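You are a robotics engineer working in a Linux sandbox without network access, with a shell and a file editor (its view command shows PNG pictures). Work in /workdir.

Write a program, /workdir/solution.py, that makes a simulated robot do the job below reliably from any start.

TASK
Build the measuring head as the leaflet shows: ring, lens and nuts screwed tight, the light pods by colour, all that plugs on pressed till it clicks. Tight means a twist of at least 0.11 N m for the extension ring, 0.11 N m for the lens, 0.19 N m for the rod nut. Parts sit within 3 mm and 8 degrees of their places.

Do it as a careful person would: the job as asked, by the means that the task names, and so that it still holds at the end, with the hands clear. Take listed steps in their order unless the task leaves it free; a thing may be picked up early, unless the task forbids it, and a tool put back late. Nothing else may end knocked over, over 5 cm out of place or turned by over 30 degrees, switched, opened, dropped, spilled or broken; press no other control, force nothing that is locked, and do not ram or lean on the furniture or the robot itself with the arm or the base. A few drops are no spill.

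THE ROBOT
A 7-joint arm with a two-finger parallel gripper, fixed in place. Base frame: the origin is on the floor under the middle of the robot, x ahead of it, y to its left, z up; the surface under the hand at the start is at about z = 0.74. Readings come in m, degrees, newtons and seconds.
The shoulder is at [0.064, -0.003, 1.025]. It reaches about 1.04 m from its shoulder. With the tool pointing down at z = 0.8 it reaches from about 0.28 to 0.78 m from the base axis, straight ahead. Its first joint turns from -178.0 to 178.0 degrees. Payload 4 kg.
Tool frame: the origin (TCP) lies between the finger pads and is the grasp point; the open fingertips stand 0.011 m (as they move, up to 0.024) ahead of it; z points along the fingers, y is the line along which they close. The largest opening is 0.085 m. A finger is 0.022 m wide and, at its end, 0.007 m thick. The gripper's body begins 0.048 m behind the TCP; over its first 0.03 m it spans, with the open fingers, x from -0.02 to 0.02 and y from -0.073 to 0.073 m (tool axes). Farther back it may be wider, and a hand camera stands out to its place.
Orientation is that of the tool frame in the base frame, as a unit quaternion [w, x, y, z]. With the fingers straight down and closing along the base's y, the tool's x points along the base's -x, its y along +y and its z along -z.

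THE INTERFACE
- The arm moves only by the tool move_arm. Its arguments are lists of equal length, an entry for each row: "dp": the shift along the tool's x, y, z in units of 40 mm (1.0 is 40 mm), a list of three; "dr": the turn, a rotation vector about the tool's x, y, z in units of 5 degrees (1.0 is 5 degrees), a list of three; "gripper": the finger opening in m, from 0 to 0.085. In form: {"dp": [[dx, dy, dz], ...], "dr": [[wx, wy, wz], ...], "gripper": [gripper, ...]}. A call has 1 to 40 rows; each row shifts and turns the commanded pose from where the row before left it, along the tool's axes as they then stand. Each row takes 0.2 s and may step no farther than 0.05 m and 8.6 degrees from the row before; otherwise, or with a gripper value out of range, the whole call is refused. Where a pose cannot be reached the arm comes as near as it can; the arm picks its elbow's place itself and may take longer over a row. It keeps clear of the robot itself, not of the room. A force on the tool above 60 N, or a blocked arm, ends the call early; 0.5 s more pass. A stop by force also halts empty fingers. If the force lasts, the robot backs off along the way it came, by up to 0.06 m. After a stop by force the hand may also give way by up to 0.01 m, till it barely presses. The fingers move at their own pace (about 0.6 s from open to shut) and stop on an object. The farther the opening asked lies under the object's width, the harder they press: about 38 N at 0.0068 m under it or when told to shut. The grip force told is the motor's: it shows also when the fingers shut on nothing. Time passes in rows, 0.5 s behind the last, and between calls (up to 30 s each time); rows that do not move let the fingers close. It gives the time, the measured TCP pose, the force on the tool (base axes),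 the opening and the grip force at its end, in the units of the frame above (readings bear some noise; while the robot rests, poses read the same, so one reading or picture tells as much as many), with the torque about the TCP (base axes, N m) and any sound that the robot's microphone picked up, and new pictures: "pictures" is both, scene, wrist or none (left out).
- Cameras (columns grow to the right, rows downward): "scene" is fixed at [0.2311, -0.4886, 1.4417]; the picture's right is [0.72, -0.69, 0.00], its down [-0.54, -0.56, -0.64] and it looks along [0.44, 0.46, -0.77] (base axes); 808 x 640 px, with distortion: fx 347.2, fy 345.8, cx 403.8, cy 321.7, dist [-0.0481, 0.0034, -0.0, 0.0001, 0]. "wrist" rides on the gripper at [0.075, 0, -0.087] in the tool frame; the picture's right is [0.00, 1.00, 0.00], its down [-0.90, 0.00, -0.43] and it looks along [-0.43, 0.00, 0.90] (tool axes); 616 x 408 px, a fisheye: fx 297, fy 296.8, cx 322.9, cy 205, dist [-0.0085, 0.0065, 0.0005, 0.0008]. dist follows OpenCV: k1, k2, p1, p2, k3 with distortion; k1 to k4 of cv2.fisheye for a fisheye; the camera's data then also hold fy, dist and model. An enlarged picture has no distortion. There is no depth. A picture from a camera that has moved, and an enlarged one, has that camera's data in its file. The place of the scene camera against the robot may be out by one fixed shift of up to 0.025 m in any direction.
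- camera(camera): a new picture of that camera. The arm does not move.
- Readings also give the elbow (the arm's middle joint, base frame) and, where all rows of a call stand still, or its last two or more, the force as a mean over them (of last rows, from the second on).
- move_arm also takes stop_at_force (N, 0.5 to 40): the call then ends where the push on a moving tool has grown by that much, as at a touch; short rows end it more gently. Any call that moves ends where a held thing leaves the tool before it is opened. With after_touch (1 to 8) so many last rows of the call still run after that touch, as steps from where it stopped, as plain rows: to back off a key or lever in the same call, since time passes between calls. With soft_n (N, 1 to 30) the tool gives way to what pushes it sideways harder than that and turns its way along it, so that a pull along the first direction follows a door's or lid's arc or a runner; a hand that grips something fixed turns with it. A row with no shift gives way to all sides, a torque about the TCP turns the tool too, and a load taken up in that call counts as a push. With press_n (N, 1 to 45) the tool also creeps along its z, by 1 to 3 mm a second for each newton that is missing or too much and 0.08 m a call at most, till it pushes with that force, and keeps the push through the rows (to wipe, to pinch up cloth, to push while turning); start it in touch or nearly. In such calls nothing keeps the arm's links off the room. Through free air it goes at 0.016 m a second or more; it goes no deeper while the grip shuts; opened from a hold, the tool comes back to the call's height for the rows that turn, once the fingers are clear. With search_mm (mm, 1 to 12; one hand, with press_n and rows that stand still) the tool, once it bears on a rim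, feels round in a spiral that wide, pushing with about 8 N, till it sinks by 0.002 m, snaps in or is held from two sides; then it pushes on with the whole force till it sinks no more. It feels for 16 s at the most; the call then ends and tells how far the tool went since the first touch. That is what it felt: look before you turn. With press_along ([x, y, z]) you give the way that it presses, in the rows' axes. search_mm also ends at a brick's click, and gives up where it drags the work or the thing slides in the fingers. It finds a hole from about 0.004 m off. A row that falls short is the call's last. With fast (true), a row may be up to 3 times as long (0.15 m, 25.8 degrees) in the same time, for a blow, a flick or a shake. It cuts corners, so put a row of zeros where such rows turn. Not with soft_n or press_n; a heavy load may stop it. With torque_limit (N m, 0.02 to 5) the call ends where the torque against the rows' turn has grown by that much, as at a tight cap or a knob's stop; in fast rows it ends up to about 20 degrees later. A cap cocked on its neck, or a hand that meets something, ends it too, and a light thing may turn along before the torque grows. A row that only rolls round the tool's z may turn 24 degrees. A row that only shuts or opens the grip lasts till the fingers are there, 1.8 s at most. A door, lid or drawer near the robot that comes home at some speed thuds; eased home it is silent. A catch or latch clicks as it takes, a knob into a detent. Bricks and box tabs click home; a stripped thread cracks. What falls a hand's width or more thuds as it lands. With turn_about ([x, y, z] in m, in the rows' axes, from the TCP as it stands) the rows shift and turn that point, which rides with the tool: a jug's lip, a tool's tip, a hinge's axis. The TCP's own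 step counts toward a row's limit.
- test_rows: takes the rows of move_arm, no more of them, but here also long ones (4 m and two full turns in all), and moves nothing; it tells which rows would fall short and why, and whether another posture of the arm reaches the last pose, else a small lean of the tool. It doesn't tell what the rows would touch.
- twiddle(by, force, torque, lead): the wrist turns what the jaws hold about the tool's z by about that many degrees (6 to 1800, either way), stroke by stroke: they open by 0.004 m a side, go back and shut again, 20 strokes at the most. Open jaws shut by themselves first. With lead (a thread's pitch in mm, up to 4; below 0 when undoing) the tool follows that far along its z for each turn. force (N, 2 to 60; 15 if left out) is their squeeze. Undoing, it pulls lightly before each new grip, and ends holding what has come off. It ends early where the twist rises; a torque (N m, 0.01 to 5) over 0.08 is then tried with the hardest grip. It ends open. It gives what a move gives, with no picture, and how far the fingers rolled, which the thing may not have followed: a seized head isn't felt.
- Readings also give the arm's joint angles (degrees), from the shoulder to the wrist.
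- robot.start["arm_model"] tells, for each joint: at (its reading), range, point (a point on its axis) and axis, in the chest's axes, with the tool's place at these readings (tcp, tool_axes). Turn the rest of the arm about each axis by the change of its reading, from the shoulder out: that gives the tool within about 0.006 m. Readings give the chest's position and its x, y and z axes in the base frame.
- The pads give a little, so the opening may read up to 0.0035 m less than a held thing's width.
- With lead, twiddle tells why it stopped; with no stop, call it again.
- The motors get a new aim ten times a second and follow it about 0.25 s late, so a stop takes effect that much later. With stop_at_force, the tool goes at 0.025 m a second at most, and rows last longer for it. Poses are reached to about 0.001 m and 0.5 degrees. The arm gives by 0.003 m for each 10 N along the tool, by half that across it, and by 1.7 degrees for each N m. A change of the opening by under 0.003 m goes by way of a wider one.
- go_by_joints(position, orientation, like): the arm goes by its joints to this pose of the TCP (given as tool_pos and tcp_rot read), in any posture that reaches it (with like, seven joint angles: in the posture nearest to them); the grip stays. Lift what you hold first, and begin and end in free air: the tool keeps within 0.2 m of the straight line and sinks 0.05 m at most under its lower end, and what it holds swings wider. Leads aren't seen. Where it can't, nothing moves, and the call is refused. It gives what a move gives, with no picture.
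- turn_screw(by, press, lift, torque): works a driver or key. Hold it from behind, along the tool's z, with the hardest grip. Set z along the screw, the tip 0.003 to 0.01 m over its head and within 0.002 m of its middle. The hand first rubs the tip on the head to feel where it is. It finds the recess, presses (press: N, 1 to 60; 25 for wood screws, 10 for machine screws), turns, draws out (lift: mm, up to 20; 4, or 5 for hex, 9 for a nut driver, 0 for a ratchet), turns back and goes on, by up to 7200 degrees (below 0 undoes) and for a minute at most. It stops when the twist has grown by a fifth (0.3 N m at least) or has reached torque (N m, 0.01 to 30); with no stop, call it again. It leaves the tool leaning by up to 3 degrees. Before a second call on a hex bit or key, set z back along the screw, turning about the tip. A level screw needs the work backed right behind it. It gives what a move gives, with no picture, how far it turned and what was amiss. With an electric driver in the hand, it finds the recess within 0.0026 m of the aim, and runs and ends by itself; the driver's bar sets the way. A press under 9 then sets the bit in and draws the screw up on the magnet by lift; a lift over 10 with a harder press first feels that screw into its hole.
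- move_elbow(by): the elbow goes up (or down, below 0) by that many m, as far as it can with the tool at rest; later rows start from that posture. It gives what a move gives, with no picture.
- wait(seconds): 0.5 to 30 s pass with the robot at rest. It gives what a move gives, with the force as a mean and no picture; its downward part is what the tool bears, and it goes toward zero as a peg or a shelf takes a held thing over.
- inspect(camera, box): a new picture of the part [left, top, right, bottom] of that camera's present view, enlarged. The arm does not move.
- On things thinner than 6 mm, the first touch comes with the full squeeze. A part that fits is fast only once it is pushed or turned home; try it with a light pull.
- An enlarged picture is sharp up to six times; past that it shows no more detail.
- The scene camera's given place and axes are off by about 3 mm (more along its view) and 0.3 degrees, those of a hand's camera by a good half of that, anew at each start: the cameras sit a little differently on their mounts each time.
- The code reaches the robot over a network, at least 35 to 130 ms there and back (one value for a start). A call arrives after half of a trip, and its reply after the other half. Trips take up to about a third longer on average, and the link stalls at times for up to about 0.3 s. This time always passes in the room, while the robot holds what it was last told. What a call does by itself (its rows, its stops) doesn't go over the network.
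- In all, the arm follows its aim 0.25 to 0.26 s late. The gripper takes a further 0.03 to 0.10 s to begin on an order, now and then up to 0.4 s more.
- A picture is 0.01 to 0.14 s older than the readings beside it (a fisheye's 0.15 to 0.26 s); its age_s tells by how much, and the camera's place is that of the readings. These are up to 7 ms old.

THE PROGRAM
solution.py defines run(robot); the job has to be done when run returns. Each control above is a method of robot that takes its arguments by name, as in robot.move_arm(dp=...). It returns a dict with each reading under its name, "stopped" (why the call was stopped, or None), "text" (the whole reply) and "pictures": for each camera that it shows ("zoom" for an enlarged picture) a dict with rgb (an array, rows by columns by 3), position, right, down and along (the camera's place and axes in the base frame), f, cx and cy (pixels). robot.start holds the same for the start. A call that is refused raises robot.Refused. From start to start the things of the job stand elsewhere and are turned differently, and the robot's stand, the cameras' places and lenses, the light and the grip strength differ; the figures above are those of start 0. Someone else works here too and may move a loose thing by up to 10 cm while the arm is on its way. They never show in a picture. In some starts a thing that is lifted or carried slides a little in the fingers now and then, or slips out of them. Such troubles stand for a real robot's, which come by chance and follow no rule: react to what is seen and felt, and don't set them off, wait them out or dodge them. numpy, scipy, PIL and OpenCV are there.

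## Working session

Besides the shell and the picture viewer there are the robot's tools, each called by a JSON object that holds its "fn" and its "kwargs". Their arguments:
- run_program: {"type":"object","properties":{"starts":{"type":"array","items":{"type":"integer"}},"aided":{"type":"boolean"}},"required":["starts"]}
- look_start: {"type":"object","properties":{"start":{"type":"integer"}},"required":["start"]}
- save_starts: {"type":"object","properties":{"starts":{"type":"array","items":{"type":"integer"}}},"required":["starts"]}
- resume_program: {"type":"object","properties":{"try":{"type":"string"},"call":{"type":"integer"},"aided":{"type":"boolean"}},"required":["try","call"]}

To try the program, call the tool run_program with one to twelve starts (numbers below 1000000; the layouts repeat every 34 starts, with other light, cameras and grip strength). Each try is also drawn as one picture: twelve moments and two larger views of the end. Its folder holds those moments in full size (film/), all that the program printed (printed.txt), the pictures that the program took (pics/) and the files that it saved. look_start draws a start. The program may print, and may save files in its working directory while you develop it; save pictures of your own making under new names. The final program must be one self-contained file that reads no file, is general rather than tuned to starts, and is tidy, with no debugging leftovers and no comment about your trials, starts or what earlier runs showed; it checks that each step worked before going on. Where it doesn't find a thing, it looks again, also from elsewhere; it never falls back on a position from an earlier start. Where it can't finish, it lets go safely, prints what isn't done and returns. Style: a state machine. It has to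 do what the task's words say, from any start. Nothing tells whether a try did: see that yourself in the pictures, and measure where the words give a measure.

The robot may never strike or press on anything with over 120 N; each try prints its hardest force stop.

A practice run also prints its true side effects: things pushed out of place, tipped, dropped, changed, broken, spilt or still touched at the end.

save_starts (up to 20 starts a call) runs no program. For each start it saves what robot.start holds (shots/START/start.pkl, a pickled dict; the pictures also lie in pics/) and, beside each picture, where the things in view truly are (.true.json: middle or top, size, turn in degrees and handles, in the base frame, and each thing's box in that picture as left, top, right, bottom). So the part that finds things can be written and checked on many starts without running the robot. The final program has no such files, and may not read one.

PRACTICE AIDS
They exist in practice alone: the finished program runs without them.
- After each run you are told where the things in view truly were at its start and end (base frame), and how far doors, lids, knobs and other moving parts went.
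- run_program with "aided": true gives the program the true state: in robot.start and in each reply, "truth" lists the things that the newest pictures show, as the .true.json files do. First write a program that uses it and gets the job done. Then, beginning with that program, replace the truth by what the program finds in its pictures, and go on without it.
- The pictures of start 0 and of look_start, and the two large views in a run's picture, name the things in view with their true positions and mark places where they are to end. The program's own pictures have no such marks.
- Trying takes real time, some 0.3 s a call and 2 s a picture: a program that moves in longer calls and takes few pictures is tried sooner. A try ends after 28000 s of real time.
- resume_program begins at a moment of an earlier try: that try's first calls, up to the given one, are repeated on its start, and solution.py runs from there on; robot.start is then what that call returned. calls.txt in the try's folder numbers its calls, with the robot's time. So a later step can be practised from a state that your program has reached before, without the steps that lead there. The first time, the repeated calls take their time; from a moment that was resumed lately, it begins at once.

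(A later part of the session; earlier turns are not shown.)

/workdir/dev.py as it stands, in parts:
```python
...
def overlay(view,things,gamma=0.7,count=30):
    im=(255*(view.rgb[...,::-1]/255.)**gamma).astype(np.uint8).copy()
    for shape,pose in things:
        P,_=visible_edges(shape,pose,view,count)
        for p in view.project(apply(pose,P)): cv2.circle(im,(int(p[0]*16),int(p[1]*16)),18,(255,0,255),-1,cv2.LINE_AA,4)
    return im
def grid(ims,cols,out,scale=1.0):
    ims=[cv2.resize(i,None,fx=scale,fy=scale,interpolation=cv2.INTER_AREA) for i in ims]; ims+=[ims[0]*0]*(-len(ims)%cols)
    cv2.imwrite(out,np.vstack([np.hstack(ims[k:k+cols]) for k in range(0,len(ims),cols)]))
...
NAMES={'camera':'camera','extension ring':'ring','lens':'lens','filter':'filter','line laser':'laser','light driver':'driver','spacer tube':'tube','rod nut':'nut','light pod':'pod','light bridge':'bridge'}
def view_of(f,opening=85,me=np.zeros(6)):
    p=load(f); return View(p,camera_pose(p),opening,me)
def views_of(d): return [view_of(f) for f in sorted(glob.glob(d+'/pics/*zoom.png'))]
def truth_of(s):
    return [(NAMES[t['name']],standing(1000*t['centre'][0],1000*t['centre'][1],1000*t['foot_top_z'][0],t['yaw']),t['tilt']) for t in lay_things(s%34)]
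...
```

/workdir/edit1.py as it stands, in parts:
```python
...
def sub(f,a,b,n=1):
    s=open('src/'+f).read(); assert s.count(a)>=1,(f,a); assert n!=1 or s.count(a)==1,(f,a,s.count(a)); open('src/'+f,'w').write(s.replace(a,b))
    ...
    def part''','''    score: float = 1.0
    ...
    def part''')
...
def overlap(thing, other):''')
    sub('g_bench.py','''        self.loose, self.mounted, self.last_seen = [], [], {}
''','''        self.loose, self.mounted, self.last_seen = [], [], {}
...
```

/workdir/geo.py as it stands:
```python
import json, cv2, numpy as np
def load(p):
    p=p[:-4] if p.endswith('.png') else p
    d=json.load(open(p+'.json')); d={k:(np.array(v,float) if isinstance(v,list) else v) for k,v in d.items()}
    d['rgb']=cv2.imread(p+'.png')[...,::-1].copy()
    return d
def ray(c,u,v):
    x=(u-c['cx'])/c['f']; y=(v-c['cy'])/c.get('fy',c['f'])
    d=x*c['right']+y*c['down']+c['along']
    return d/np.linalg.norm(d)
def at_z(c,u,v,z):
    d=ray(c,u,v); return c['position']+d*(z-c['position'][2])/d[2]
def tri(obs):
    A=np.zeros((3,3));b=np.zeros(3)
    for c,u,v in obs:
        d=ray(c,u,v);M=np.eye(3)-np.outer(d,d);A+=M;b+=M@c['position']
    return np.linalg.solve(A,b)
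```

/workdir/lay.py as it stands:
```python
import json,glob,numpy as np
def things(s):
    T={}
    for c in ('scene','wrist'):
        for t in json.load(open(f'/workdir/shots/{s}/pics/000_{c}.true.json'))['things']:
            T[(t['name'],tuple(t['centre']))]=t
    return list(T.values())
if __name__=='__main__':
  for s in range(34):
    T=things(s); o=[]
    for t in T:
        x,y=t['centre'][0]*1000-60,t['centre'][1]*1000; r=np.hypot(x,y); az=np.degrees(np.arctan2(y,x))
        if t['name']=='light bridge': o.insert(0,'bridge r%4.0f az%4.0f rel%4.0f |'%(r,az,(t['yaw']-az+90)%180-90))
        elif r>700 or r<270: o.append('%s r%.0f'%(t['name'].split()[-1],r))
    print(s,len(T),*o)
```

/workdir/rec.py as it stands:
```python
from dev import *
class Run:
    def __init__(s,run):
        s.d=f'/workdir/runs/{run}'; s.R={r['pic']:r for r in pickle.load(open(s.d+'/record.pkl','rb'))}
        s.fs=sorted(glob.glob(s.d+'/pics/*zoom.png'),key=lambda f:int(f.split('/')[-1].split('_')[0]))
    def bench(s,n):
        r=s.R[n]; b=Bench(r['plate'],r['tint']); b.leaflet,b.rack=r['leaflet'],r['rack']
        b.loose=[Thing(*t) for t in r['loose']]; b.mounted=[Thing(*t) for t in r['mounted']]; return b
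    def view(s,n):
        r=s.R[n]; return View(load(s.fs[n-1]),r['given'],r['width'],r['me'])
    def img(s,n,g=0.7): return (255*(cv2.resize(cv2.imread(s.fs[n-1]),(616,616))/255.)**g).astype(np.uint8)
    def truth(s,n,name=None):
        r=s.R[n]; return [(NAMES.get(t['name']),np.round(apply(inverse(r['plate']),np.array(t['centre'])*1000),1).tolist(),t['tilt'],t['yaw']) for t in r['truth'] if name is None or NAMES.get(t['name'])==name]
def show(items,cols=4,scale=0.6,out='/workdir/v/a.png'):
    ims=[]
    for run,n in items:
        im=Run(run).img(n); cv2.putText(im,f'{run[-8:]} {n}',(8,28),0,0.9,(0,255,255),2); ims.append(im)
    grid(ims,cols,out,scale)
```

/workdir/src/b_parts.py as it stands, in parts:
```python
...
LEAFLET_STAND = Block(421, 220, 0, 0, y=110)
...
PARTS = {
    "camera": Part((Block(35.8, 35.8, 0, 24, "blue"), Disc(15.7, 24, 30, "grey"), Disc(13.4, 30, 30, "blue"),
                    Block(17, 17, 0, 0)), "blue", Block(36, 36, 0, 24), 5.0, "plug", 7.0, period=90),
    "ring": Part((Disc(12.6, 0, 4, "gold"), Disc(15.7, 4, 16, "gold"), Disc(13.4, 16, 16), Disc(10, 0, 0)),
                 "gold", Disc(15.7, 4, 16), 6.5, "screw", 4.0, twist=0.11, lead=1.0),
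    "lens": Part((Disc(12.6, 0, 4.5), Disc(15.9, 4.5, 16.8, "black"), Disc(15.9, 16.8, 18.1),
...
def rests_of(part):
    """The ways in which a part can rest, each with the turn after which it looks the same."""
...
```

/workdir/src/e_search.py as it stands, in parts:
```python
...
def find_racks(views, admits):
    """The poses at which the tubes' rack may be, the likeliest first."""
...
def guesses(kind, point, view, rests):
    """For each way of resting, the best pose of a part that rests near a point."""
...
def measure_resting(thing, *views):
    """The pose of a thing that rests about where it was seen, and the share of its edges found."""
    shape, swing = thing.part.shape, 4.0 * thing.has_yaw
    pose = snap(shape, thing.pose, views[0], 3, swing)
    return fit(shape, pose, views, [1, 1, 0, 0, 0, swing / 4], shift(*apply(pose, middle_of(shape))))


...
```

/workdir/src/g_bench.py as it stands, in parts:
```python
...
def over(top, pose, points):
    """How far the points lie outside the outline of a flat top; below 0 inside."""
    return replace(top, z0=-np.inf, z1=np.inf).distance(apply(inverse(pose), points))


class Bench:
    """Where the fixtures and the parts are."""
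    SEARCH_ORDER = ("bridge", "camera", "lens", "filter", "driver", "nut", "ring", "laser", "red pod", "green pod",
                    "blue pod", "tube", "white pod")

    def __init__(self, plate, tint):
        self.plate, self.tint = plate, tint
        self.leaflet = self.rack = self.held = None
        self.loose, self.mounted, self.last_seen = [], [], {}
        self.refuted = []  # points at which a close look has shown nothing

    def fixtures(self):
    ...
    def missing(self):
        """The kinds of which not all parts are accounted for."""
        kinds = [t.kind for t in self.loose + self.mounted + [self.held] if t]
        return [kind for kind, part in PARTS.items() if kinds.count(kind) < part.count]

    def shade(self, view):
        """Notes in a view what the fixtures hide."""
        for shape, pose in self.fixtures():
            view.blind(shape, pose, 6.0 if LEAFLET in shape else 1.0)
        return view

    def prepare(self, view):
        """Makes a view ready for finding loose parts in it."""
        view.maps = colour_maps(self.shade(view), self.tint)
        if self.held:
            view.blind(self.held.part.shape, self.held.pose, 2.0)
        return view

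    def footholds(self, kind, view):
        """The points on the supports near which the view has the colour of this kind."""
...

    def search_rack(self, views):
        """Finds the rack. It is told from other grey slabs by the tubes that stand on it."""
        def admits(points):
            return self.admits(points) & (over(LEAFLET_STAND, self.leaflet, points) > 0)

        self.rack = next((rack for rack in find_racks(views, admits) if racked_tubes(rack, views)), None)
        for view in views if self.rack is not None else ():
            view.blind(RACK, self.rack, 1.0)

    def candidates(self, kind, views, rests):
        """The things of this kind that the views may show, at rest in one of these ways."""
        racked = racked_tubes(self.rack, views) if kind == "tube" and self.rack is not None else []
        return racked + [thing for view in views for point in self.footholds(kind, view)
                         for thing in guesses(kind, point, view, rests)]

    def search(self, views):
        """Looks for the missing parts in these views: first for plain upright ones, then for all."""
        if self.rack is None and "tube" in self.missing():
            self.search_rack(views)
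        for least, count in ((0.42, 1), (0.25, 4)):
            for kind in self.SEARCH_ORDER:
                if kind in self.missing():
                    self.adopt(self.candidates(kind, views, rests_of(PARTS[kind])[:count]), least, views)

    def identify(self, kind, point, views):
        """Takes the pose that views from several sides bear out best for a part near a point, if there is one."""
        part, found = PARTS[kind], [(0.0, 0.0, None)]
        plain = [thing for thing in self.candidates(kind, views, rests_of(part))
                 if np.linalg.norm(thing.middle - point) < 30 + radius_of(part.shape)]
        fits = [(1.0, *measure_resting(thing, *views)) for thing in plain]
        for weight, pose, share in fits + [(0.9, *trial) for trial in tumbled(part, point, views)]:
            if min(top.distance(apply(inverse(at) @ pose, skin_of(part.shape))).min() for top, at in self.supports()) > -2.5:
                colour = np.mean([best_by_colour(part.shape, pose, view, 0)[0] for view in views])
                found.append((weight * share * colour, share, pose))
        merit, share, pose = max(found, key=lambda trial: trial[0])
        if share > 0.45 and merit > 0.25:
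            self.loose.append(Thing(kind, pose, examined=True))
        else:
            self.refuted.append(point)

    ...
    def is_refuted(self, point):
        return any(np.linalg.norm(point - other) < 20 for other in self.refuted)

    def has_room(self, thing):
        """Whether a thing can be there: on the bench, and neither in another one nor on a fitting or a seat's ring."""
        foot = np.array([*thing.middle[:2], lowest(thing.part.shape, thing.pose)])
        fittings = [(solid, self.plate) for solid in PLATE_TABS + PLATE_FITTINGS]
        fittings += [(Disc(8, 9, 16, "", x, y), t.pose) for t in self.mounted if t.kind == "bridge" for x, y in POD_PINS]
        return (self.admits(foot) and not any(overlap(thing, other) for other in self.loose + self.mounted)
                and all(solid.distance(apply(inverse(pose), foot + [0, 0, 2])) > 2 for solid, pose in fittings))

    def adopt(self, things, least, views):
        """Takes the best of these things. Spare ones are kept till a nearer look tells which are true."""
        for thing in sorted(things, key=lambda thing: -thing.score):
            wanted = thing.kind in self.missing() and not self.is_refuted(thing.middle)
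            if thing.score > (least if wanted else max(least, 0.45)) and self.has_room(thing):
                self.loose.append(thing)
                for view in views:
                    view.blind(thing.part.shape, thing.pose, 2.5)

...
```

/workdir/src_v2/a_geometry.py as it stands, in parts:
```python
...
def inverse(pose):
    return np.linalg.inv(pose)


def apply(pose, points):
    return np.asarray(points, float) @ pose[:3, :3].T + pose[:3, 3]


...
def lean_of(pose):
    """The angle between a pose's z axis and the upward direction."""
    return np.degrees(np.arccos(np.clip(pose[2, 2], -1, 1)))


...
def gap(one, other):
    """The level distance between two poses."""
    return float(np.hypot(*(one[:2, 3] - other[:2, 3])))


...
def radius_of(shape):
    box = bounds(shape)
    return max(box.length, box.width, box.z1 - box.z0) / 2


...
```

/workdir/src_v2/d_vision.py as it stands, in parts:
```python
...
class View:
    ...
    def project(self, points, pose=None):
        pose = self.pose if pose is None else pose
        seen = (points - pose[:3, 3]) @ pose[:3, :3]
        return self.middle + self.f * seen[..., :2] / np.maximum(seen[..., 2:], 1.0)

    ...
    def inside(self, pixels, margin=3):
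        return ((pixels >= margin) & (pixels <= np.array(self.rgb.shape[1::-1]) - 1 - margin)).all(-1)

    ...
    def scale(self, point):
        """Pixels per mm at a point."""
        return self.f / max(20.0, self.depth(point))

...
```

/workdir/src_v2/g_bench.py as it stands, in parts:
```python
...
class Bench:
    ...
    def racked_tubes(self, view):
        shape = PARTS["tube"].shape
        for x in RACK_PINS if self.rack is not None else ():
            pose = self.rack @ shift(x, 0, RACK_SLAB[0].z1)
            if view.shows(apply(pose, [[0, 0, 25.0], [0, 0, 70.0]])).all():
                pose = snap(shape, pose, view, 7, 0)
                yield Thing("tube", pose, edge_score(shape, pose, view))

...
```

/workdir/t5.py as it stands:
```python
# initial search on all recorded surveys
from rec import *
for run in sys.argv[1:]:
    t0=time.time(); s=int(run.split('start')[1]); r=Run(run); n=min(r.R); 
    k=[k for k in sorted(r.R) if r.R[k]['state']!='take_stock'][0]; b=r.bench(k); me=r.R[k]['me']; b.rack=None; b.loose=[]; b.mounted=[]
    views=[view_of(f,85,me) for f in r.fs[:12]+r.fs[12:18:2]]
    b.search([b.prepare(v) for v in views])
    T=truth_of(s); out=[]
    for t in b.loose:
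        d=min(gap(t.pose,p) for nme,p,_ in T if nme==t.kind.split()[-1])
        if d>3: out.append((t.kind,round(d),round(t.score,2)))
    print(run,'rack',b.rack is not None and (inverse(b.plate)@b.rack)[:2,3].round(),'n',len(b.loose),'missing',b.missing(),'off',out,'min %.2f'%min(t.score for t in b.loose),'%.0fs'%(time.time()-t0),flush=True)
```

```bash
cd /workdir; grep -m1 "new \[" runs/021_start73/log.txt | cut -c1-900; grep -m1 "new \[" runs/021_start97/log.txt | cut -c1-900; grep -n -E "pod" runs/021_start73/log.txt | cut -c1-200 | head -12; cat > t6.py <<'EOF'
from rec import *
for run in sys.argv[1:]:
    s=int(run.split('start')[1]); r=Run(run)
    k=[k for k in sorted(r.R) if r.R[k]['state']!='take_stock'][0]; b=r.bench(k); me=r.R[k]['me']; b.loose=[]; b.mounted=[]
    views=[b.prepare(view_of(f,85,me)) for f in r.fs[:12]+r.fs[12:18:2]]
    T=truth_of(s); print([(n,(inverse(b.plate)@p)[:2,3].round().tolist()) for n,p,_ in T if n in('pod','nut')])
    for kind in ('white pod','red pod','nut','tube'):
        for i,v in enumerate(views):
            for t in b.candidates(kind,[v],rests_of(PARTS[kind])[:1]):
                if t.score>0.25: print(run,kind,i,(inverse(b.plate)@t.pose)[:3,3].round(),round(t.score,2),'scale %.1f'%v.scale(t.middle))
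EOF
OMP_NUM_THREADS=1 timeout 500 python t6.py 021_start73 021_start97
```

```text
   45 c28       pic18 new [('bridge', [360.0, 171.0, 0.0], 0, 0.69), ('camera', [-10.0, -115.0, 0.0], 0, 0.66), ('lens', [-238.0, -43.0, 0.0], 0, 0.66), ('filter', [-399.0, -16.0, 0.0], 0, 0.7), ('driver', [-402.0, -156.0, 0.0], 0, 0.51), ('nut', [220.0, 82.0, 0.0], 0, 0.6), ('nut', [165.0, 104.0, 0.0], 0, 0.6), ('nut', [217.0, -17.0, 0.0], 0, 0.46), ('ring', [-263.0, -132.0, 0.0], 0, 0.6), ('laser', [-341.0, -66.0, 0.0], 0, 0.64), ('green pod', [147.0, -146.0, 0.0], 0, 0.6), ('blue pod', [373.0, -129.0, 0.0], 0, 0.66), ('tube', [-252.0, 81.0, 10.0], 0, 0.7), ('tube', [-289.0, 108.0, 10.0], 0, 0.67), ('white pod', [261.0, -80.0, 0.0], 0, 0.67), ('laser', [-118.0, -11.0, 19.0], 90, 0.51)] gone [] missing ['red pod']
   45 c28       pic18 new [('bridge', [357.0, 78.0, 0.0], 0, 0.62), ('camera', [-138.0, 93.0, 0.0], 0, 0.61), ('lens', [-450.0, -56.0, 0.0], 0, 0.69), ('filter', [44.0, 149.0, 0.0], 0, 0.65), ('driver', [-13.0, -116.0, 0.0], 0, 0.66), ('nut', [139.0, -30.0, 0.0], 0, 0.72), ('nut', [284.0, -26.0, 0.0], 0, 0.63), ('ring', [-234.0, -109.0, 0.0], 0, 0.64), ('laser', [-338.0, -12.0, 0.0], 0, 0.61), ('laser', [-21.0, 162.0, 0.0], 0, 0.54), ('red pod', [175.0, -185.0, 0.0], 0, 0.64), ('green pod', [155.0, -129.0, 0.0], 0, 0.64), ('blue pod', [385.0, -178.0, 0.0], 0, 0.66), ('tube', [-309.0, 119.0, 10.0], 0, 0.67), ('tube', [-351.0, 137.0, 10.0], 0, 0.55), ('white pod', [263.0, -75.0, 0.0], 0, 0.67)] gone [] missing []
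7:   45 c28       pic18 new [('bridge', [360.0, 171.0, 0.0], 0, 0.69), ('camera', [-10.0, -115.0, 0.0], 0, 0.66), ('lens', [-238.0, -43.0, 0.0], 0, 0.66), ('filter', [-399.0, -16.0, 0.0], 0, 0.7), ('d
25:  100 c50       pic25 new [('laser', [-215.0, -163.0, 7.0], 90, 0.5)] gone [] missing ['red pod']
83:  405 c145      pic52 new [('filter', [-401.0, -14.0, 0.0], 0, 0.76)] gone [] missing ['red pod']
105:  456 c181      pic61 new [('driver', [-353.0, -117.0, 0.0], 0, 0.64)] gone [] missing ['red pod']
197:  742 c374      pic110 new [('laser', [-238.0, -27.0, 7.0], 90, 0.47)] gone [] missing ['red pod']
301:  959 c497      pic143 new [('laser', [-196.0, -107.0, 7.0], 90, 0.48), ('laser', [-270.0, -160.0, 7.0], 90, 0.46)] gone [] missing ['red pod']
332: 1052 c556      pic157 new [('tube', [-252.0, 81.0, 10.0], 0, 0.77)] gone [] missing ['red pod']
354: 1104 c596      pic166 new [('tube', [-289.0, 107.0, 10.0], 0, 0.77)] gone [] missing ['red pod']
390: 1218 c667      pic186 new [('red pod', [218.0, -17.0, 0.0], 0, 0.62)] gone [] missing ['nut']
464: 1733 c772      pod_steps pic219 [('white pod', array([-33.,  17.])), ('blue pod', array([33., 17.])), ('green pod', array([ 33., -17.])), ('red pod', array([-33., -17.]))]
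465: 1738 c774  GRASP white pod mount r522 az8 z767 roll7 tilt0 e1
466: 1743 c777      measure_resting pic221 white pod moved [ 0.66 -0.45] share 0.86 TRUE-EST [-0.4 -0.1 -0.8] tilt 0 yaw -41.0
[('nut', [219.0, 81.0]), ('nut', [164.0, 102.0]), ('pod', [218.0, -17.0]), ('pod', [147.0, -148.0]), ('pod', [372.0, -130.0]), ('pod', [262.0, -82.0])]
021_start73 white pod 3 [ 374. -125.    0.] 0.35 scale 0.9
021_start73 white pod 4 [263. -80.   0.] 0.65 scale 1.2
021_start73 white pod 4 [219. -15.   0.] 0.48 scale 1.3
021_start73 white pod 4 [ 147. -147.    0.] 0.36 scale 1.2
021_start73 white pod 4 [ 375. -131.    0.] 0.43 scale 1.1
021_start73 white pod 5 [262. -80.   0.] 0.67 scale 0.7
021_start73 white pod 5 [ 374. -129.    0.] 0.44 scale 0.6
021_start73 white pod 5 [386. 196.   0.] 0.37 scale 0.9
021_start73 white pod 5 [387. 196.   0.] 0.37 scale 0.9
021_start73 white pod 5 [219. -16.   0.] 0.46 scale 0.8
021_start73 white pod 6 [265. -83.   0.] 0.41 scale 0.9
021_start73 white pod 6 [ 147. -147.    0.] 0.4 scale 1.0
021_start73 white pod 6 [218. -17.   0.] 0.43 scale 1.0
021_start73 white pod 7 [263. -82.   0.] 0.43 scale 0.6
021_start73 white pod 7 [383. 198.   0.] 0.33 scale 0.6
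021_start73 white pod 7 [220. -19.   0.] 0.36 scale 0.6
021_start73 white pod 7 [-153.   37.    0.] 0.32 scale 1.0
021_start73 white pod 8 [-237.  -43.    0.] 0.26 scale 1.2
021_start73 white pod 9 [-399.  -10.    0.] 0.35 scale 0.9
021_start73 white pod 9 [-307.  126.    0.] 0.61 scale 0.8
021_start73 white pod 9 [-236.  -46.    0.] 0.3 scale 0.8
021_start73 white pod 10 [-401. -151.    0.] 0.27 scale 1.2
021_start73 white pod 10 [-216.  121.    0.] 0.37 scale 0.9
021_start73 white pod 11 [-398. -165.    0.] 0.26 scale 0.7
021_start73 white pod 11 [-213.  126.    0.] 0.25 scale 0.5
021_start73 white pod 11 [-260.  154.    0.] 0.34 scale 0.5
021_start73 red pod 4 [219. -15.   0.] 0.62 scale 1.3
021_start73 red pod 4 [219. -15.   0.] 0.62 scale 1.3
021_start73 red pod 5 [220. -17.   0.] 0.56 scale 0.8
021_start73 red pod 6 [219. -17.   0.] 0.56 scale 1.0
021_start73 red pod 7 [218. -17.   0.] 0.49 scale 0.6
021_start73 nut 4 [221. -14.   0.] 0.29 scale 1.3
021_start73 nut 5 [166. 104.   0.] 0.6 scale 1.0
021_start73 nut 5 [221.  82.   0.] 0.59 scale 0.9
021_start73 nut 5 [353. 205.   0.] 0.39 scale 0.9
021_start73 nut 5 [220. -16.   0.] 0.41 scale 0.8
021_start73 nut 6 [218. -14.   0.] 0.34 scale 1.0
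021_start73 nut 7 [166. 103.   0.] 0.54 scale 0.7
021_start73 nut 7 [221.  81.   0.] 0.54 scale 0.6
021_start73 nut 7 [355. 207.   0.] 0.41 scale 0.6
021_start73 nut 7 [218. -17.   0.] 0.46 scale 0.6
021_start73 nut 12 [166. 102.   0.] 0.41 scale 1.6
021_start73 tube 4 [267. -82.   0.] 0.52 scale 1.3
021_start73 tube 4 [ 362. -125.    0.] 0.31 scale 1.1
021_start73 tube 5 [266. -82.   0.] 0.55 scale 0.8
021_start73 tube 5 [ 363. -125.    0.] 0.32 scale 0.7
021_start73 tube 9 [-251.   81.   10.] 0.71 scale 0.8
021_start73 tube 9 [-288.  108.   10.] 0.69 scale 0.9
021_start73 tube 9 [-235.  -42.    0.] 0.27 scale 0.8
021_start73 tube 10 [-250.   81.   10.] 0.57 scale 1.0
021_start73 tube 10 [-401. -156.    0.] 0.25 scale 1.3
021_start73 tube 11 [-250.   79.   10.] 0.58 scale 0.6
021_start73 tube 11 [-288.  106.   10.] 0.57 scale 0.6
021_start73 tube 11 [-245.   87.    0.] 0.33 scale 0.6
[('nut', [140.0, -30.0]), ('nut', [285.0, -26.0]), ('pod', [174.0, -185.0]), ('pod', [155.0, -129.0]), ('pod', [385.0, -178.0]), ('pod', [263.0, -75.0])]
021_start97 white pod 1 [-451.  -60.    0.] 0.33 scale 0.7
021_start97 white pod 1 [-339.  186.    0.] 0.39 scale 0.6
021_start97 white pod 1 [-287.  166.    0.] 0.35 scale 0.5
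021_start97 white pod 2 [  -3. -120.    0.] 0.29 scale 1.0
021_start97 white pod 2 [-234. -108.    0.] 0.3 scale 1.2
021_start97 white pod 3 [-381.  163.    0.] 0.35 scale 0.9
021_start97 white pod 3 [-382.  163.    0.] 0.35 scale 0.9
021_start97 white pod 4 [264. -76.   0.] 0.4 scale 0.9
021_start97 white pod 4 [ 158. -131.    0.] 0.31 scale 1.0
021_start97 white pod 4 [ 177. -187.    0.] 0.25 scale 1.0
021_start97 white pod 5 [ 154. -127.    0.] 0.32 scale 0.6
021_start97 white pod 5 [263. -76.   0.] 0.46 scale 0.6
021_start97 white pod 5 [372. 114.   0.] 0.38 scale 0.5
021_start97 white pod 6 [262. -75.   0.] 0.67 scale 1.2
021_start97 white pod 6 [ -21. -119.    0.] 0.28 scale 1.5
021_start97 white pod 6 [ 153. -130.    0.] 0.39 scale 1.2
021_start97 white pod 6 [ 385. -178.    0.] 0.45 scale 1.0
021_start97 white pod 6 [ 174. -186.    0.] 0.44 scale 1.2
021_start97 white pod 7 [261. -75.   0.] 0.64 scale 0.7
021_start97 white pod 7 [370. 111.   0.] 0.32 scale 0.8
021_start97 white pod 7 [ 388. -179.    0.] 0.38 scale 0.6
021_start97 white pod 7 [371. 114.   0.] 0.35 scale 0.8
021_start97 white pod 8 [ 173. -185.    0.] 0.39 scale 1.5
021_start97 white pod 8 [ 385. -178.    0.] 0.46 scale 1.4
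021_start97 white pod 9 [ 384. -176.    0.] 0.39 scale 0.9
021_start97 red pod 4 [ 174. -184.    0.] 0.55 scale 1.0
021_start97 red pod 6 [ 174. -186.    0.] 0.6 scale 1.2
021_start97 red pod 8 [ 174. -185.    0.] 0.64 scale 1.5
021_start97 red pod 8 [ 174. -185.    0.] 0.64 scale 1.5
021_start97 nut 2 [140. -30.   0.] 0.6 scale 0.8
021_start97 nut 4 [139. -30.   0.] 0.58 scale 1.0
021_start97 nut 4 [284. -26.   0.] 0.62 scale 0.9
021_start97 nut 4 [ 175. -181.    0.] 0.31 scale 1.0
021_start97 nut 5 [140. -30.   0.] 0.51 scale 0.6
021_start97 nut 5 [283. -26.   0.] 0.51 scale 0.6
021_start97 nut 5 [342. 112.   0.] 0.45 scale 0.6
021_start97 nut 6 [139. -31.   0.] 0.67 scale 1.4
021_start97 nut 6 [283. -26.   0.] 0.63 scale 1.2
021_start97 nut 6 [ 174. -186.    0.] 0.36 scale 1.2
021_start97 nut 7 [138. -30.   0.] 0.72 scale 0.9
021_start97 nut 7 [283. -26.   0.] 0.56 scale 0.8
021_start97 nut 7 [340. 109.   0.] 0.48 scale 0.8
021_start97 nut 8 [ 175. -185.    0.] 0.34 scale 1.5
021_start97 nut 12 [140. -30.   0.] 0.6 scale 1.6
021_start97 nut 13 [140. -30.   0.] 0.7 scale 1.9
021_start97 nut 14 [140. -30.   0.] 0.48 scale 2.4
021_start97 tube 0 [-450.  -61.    0.] 0.26 scale 1.2
021_start97 tube 1 [-309.  119.   10.] 0.52 scale 0.6
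021_start97 tube 1 [-352.  137.   10.] 0.53 scale 0.6
021_start97 tube 3 [-310.  119.   10.] 0.66 scale 0.9
021_start97 tube 3 [-352.  137.   10.] 0.55 scale 1.0
021_start97 tube 6 [265. -77.   0.] 0.53 scale 1.3
021_start97 tube 7 [264. -77.   0.] 0.56 scale 0.8
```

```bash
cd /workdir; cat > edit4.py <<'EOF'
from edit1 import sub
sub('g_bench.py','''"blue pod", "tube", "white pod")''','''"blue pod", "white pod", "tube")''')
s=open('src/g_bench.py').read()
a=s.index('    def search_rack'); b=s.index('    def identify')
s=s[:a]+'''    def search_rack(self, views):
        """Finds the rack and the tubes on it, by which it is told from other grey slabs."""
        def admits(points):
            return self.admits(points) & (over(LEAFLET_STAND, self.leaflet, points) > 0)

        for rack in find_racks(views, admits) if self.rack is None else [self.rack]:
            tubes = racked_tubes(rack, views)
            if tubes:
                self.rack = rack
                self.adopt(tubes, 0.42, [self.shade(view) for view in views])
                break

    def candidates(self, kind, views, rests):
        """The things of this kind that the views may show, at rest in one of these ways."""
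        return [thing for view in views for point in self.footholds(kind, view)
                for thing in guesses(kind, point, view, rests)]

    def search(self, views):
        """Looks for the missing parts in these views: first for plain upright ones, then for all.

        Spare finds are kept too, till a nearer look tells which are true."""
        if "tube" in self.missing():
            self.search_rack(views)
        found = []
        for least, count in ((0.42, 1), (0.25, 4)):
            for kind in self.SEARCH_ORDER:
                if kind in self.missing():
                    things = self.candidates(kind, views, rests_of(PARTS[kind])[:count])
                    self.adopt(things, least, views)
                    found += things
        self.adopt([thing for thing in found if judged_again(thing, views) > 0.45], 0.45, views, spare=True)

'''+s[b:]
open('src/g_bench.py','w').write(s)
sub('g_bench.py','''        self.adopt([thing for thing in found if judged_again(thing, views) > 0.45], 0.45, views, spare=True)''','''        self.adopt(found, 0.45, views, spare=True)''')
sub('g_bench.py','''    def adopt(self, things, least, views):
        """Takes the best of these things. Spare ones are kept till a nearer look tells which are true."""
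        for thing in sorted(things, key=lambda thing: -thing.score):
            wanted = thing.kind in self.missing() and not self.is_refuted(thing.middle)
            if thing.score > (least if wanted else max(least, 0.45)) and self.has_room(thing):
''','''    def adopt(self, things, least, views, spare=False):
        """Takes the best of these things: as many as are missing, or with spare all that have room."""
        for thing in sorted(things, key=lambda thing: -thing.score):
            wanted = spare or thing.kind in self.missing()
            if wanted and thing.score > least and not self.is_refuted(thing.middle) and self.has_room(thing):
''')
sub('g_bench.py','''        plain = [thing for thing in self.candidates(kind, views, rests_of(part))
                 if np.linalg.norm(thing.middle - point) < 30 + radius_of(part.shape)]
        fits = [(1.0, *measure_resting(thing, *views)) for thing in plain]
''','''        plain = self.candidates(kind, views, rests_of(part))
        plain += racked_tubes(self.rack, views) if kind == "tube" and self.rack is not None else []
        fits = [(1.0, *measure_resting(thing, *views)) for thing in plain
                if np.linalg.norm(thing.middle - point) < 30 + radius_of(part.shape)]
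''')
EOF
python edit4.py; export OMP_NUM_THREADS=1; (timeout 500 python t5.py 021_start70 021_start73 & timeout 500 python t5.py 021_start76 021_start97; wait)
cat > p4.py <<'EOF'
from dev import *
PL=pickle.load(open('plates.pkl','rb')); FX=pickle.load(open('fix.pkl','rb')); R={}
for s in [int(a) for a in sys.argv[1:]]:
    vs=views_of(f'runs/019_start{s}')[:10]; P,tint=PL[s]; t=time.time()
    b=Bench(P,tint); b.leaflet=FX[s][0]
    b.search([b.prepare(v) for v in vs]); T=lay_things(s%34)
    def err(c): return min([np.linalg.norm(c.middle-1000*np.array(t['centre'])) for t in T if NAMES[t['name']]==c.kind.split()[-1]]+[999])
    print(s,round(time.time()-t,1),'rack',b.rack is not None and round(gap(b.rack,FX[s][1])),'n',len(b.loose),'missing',b.missing(),'|',*['%s %.2f %.0f%s,'%(c.kind,c.score,err(c),'' if lean_of(c.pose)<1 else ' L%d'%lean_of(c.pose)) for c in b.loose if err(c)>5 or c.score<0.45],flush=True)
EOF
(timeout 500 python p4.py 34 35 39 42 45 48 & timeout 500 python p4.py 51 55 58 63 65; wait)
```

```text
021_start76 rack [-264.   29.] n 16 missing [] off [] min 0.48 12s
021_start70 rack [-308.  110.] n 16 missing [] off [] min 0.51 16s
021_start97 rack [-290.  110.] n 16 missing [] off [] min 0.54 15s
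021_start73 rack [-232.   68.] n 16 missing [] off [('laser', 19, 0.51)] min 0.51 14s
34 8.1 rack 0 n 16 missing [] |
51 8.2 rack 0 n 16 missing [] | green pod 0.58 186, blue pod 0.44 2,
35 9.2 rack 0 n 16 missing [] |
55 11.8 rack 0 n 16 missing [] | laser 0.39 3 L89,
39 11.4 rack 0 n 16 missing [] | nut 0.57 6, red pod 0.63 5, green pod 0.61 6, blue pod 0.65 6, white pod 0.64 6,
58 13.8 rack 0 n 16 missing [] | laser 0.44 1 L89,
42 9.6 rack 0 n 16 missing [] | driver 0.41 1,
63 10.9 rack 0 n 16 missing [] |
45 9.2 rack 0 n 16 missing [] |
65 9.0 rack 0 n 16 missing [] | ring 0.61 6,
48 11.6 rack 0 n 16 missing [] |
```

```bash
cd /workdir; cat > t7.py <<'EOF'
from dev import *
PL=pickle.load(open('plates.pkl','rb')); FX=pickle.load(open('fix.pkl','rb'))
s=51; vs=views_of(f'runs/019_start{s}')[:10]; P,tint=PL[s]; b=Bench(P,tint); b.leaflet=FX[s][0]
b.search([b.prepare(v) for v in vs]); T=lay_things(s%34)
print([(NAMES[t['name']],apply(inverse(P),1000*np.array(t['centre'])).round().tolist()) for t in T])
print([(t.kind,apply(inverse(P),t.middle).round().tolist(),round(t.score,2)) for t in b.loose])
g=[t for t in b.loose if t.kind=='green pod'][0]
vs=views_of(f'runs/019_start{s}')[:10]
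grid([cv2.resize(overlay(v,[(t.part.shape,t.pose) for t in b.loose if 'pod' in t.kind],count=12),(616,616)) for v in vs if v.inside(v.project(g.middle))],3,'v/a.png',0.8)
EOF
OMP_NUM_THREADS=1 timeout 200 python t7.py
```

```text
[('tube', [-358.0, 99.0, 45.0]), ('tube', [-312.0, 98.0, 45.0]), ('bridge', [289.0, 252.0, 8.0]), ('camera', [-27.0, -101.0, 15.0]), ('ring', [-154.0, -88.0, 8.0]), ('lens', [-411.0, -112.0, 18.0]), ('filter', [-309.0, -153.0, 5.0]), ('laser', [37.0, -142.0, 21.0]), ('laser', [-160.0, 35.0, 21.0]), ('driver', [-257.0, -57.0, 9.0]), ('nut', [92.0, 115.0, 7.0]), ('nut', [179.0, 90.0, 7.0]), ('pod', [296.0, 75.0, 7.0]), ('pod', [402.0, -92.0, 7.0]), ('pod', [341.0, 5.0, 7.0])]
[('tube', [-312.0, 98.0, 45.0], 0.52), ('tube', [-358.0, 99.0, 45.0], 0.51), ('bridge', [288.0, 253.0, 8.0], 0.6), ('camera', [-26.0, -102.0, 15.0], 0.58), ('lens', [-412.0, -116.0, 18.0], 0.59), ('filter', [-307.0, -153.0, 6.0], 0.57), ('driver', [-257.0, -56.0, 9.0], 0.55), ('nut', [177.0, 92.0, 7.0], 0.58), ('nut', [89.0, 117.0, 7.0], 0.56), ('ring', [-155.0, -88.0, 8.0], 0.55), ('laser', [34.0, -143.0, 21.0], 0.6), ('laser', [-162.0, 36.0, 21.0], 0.5), ('red pod', [295.0, 74.0, 8.0], 0.5), ('green pod', [114.0, 36.0, 8.0], 0.58), ('blue pod', [401.0, -93.0, 8.0], 0.44), ('white pod', [341.0, 7.0, 8.0], 0.51)]
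```

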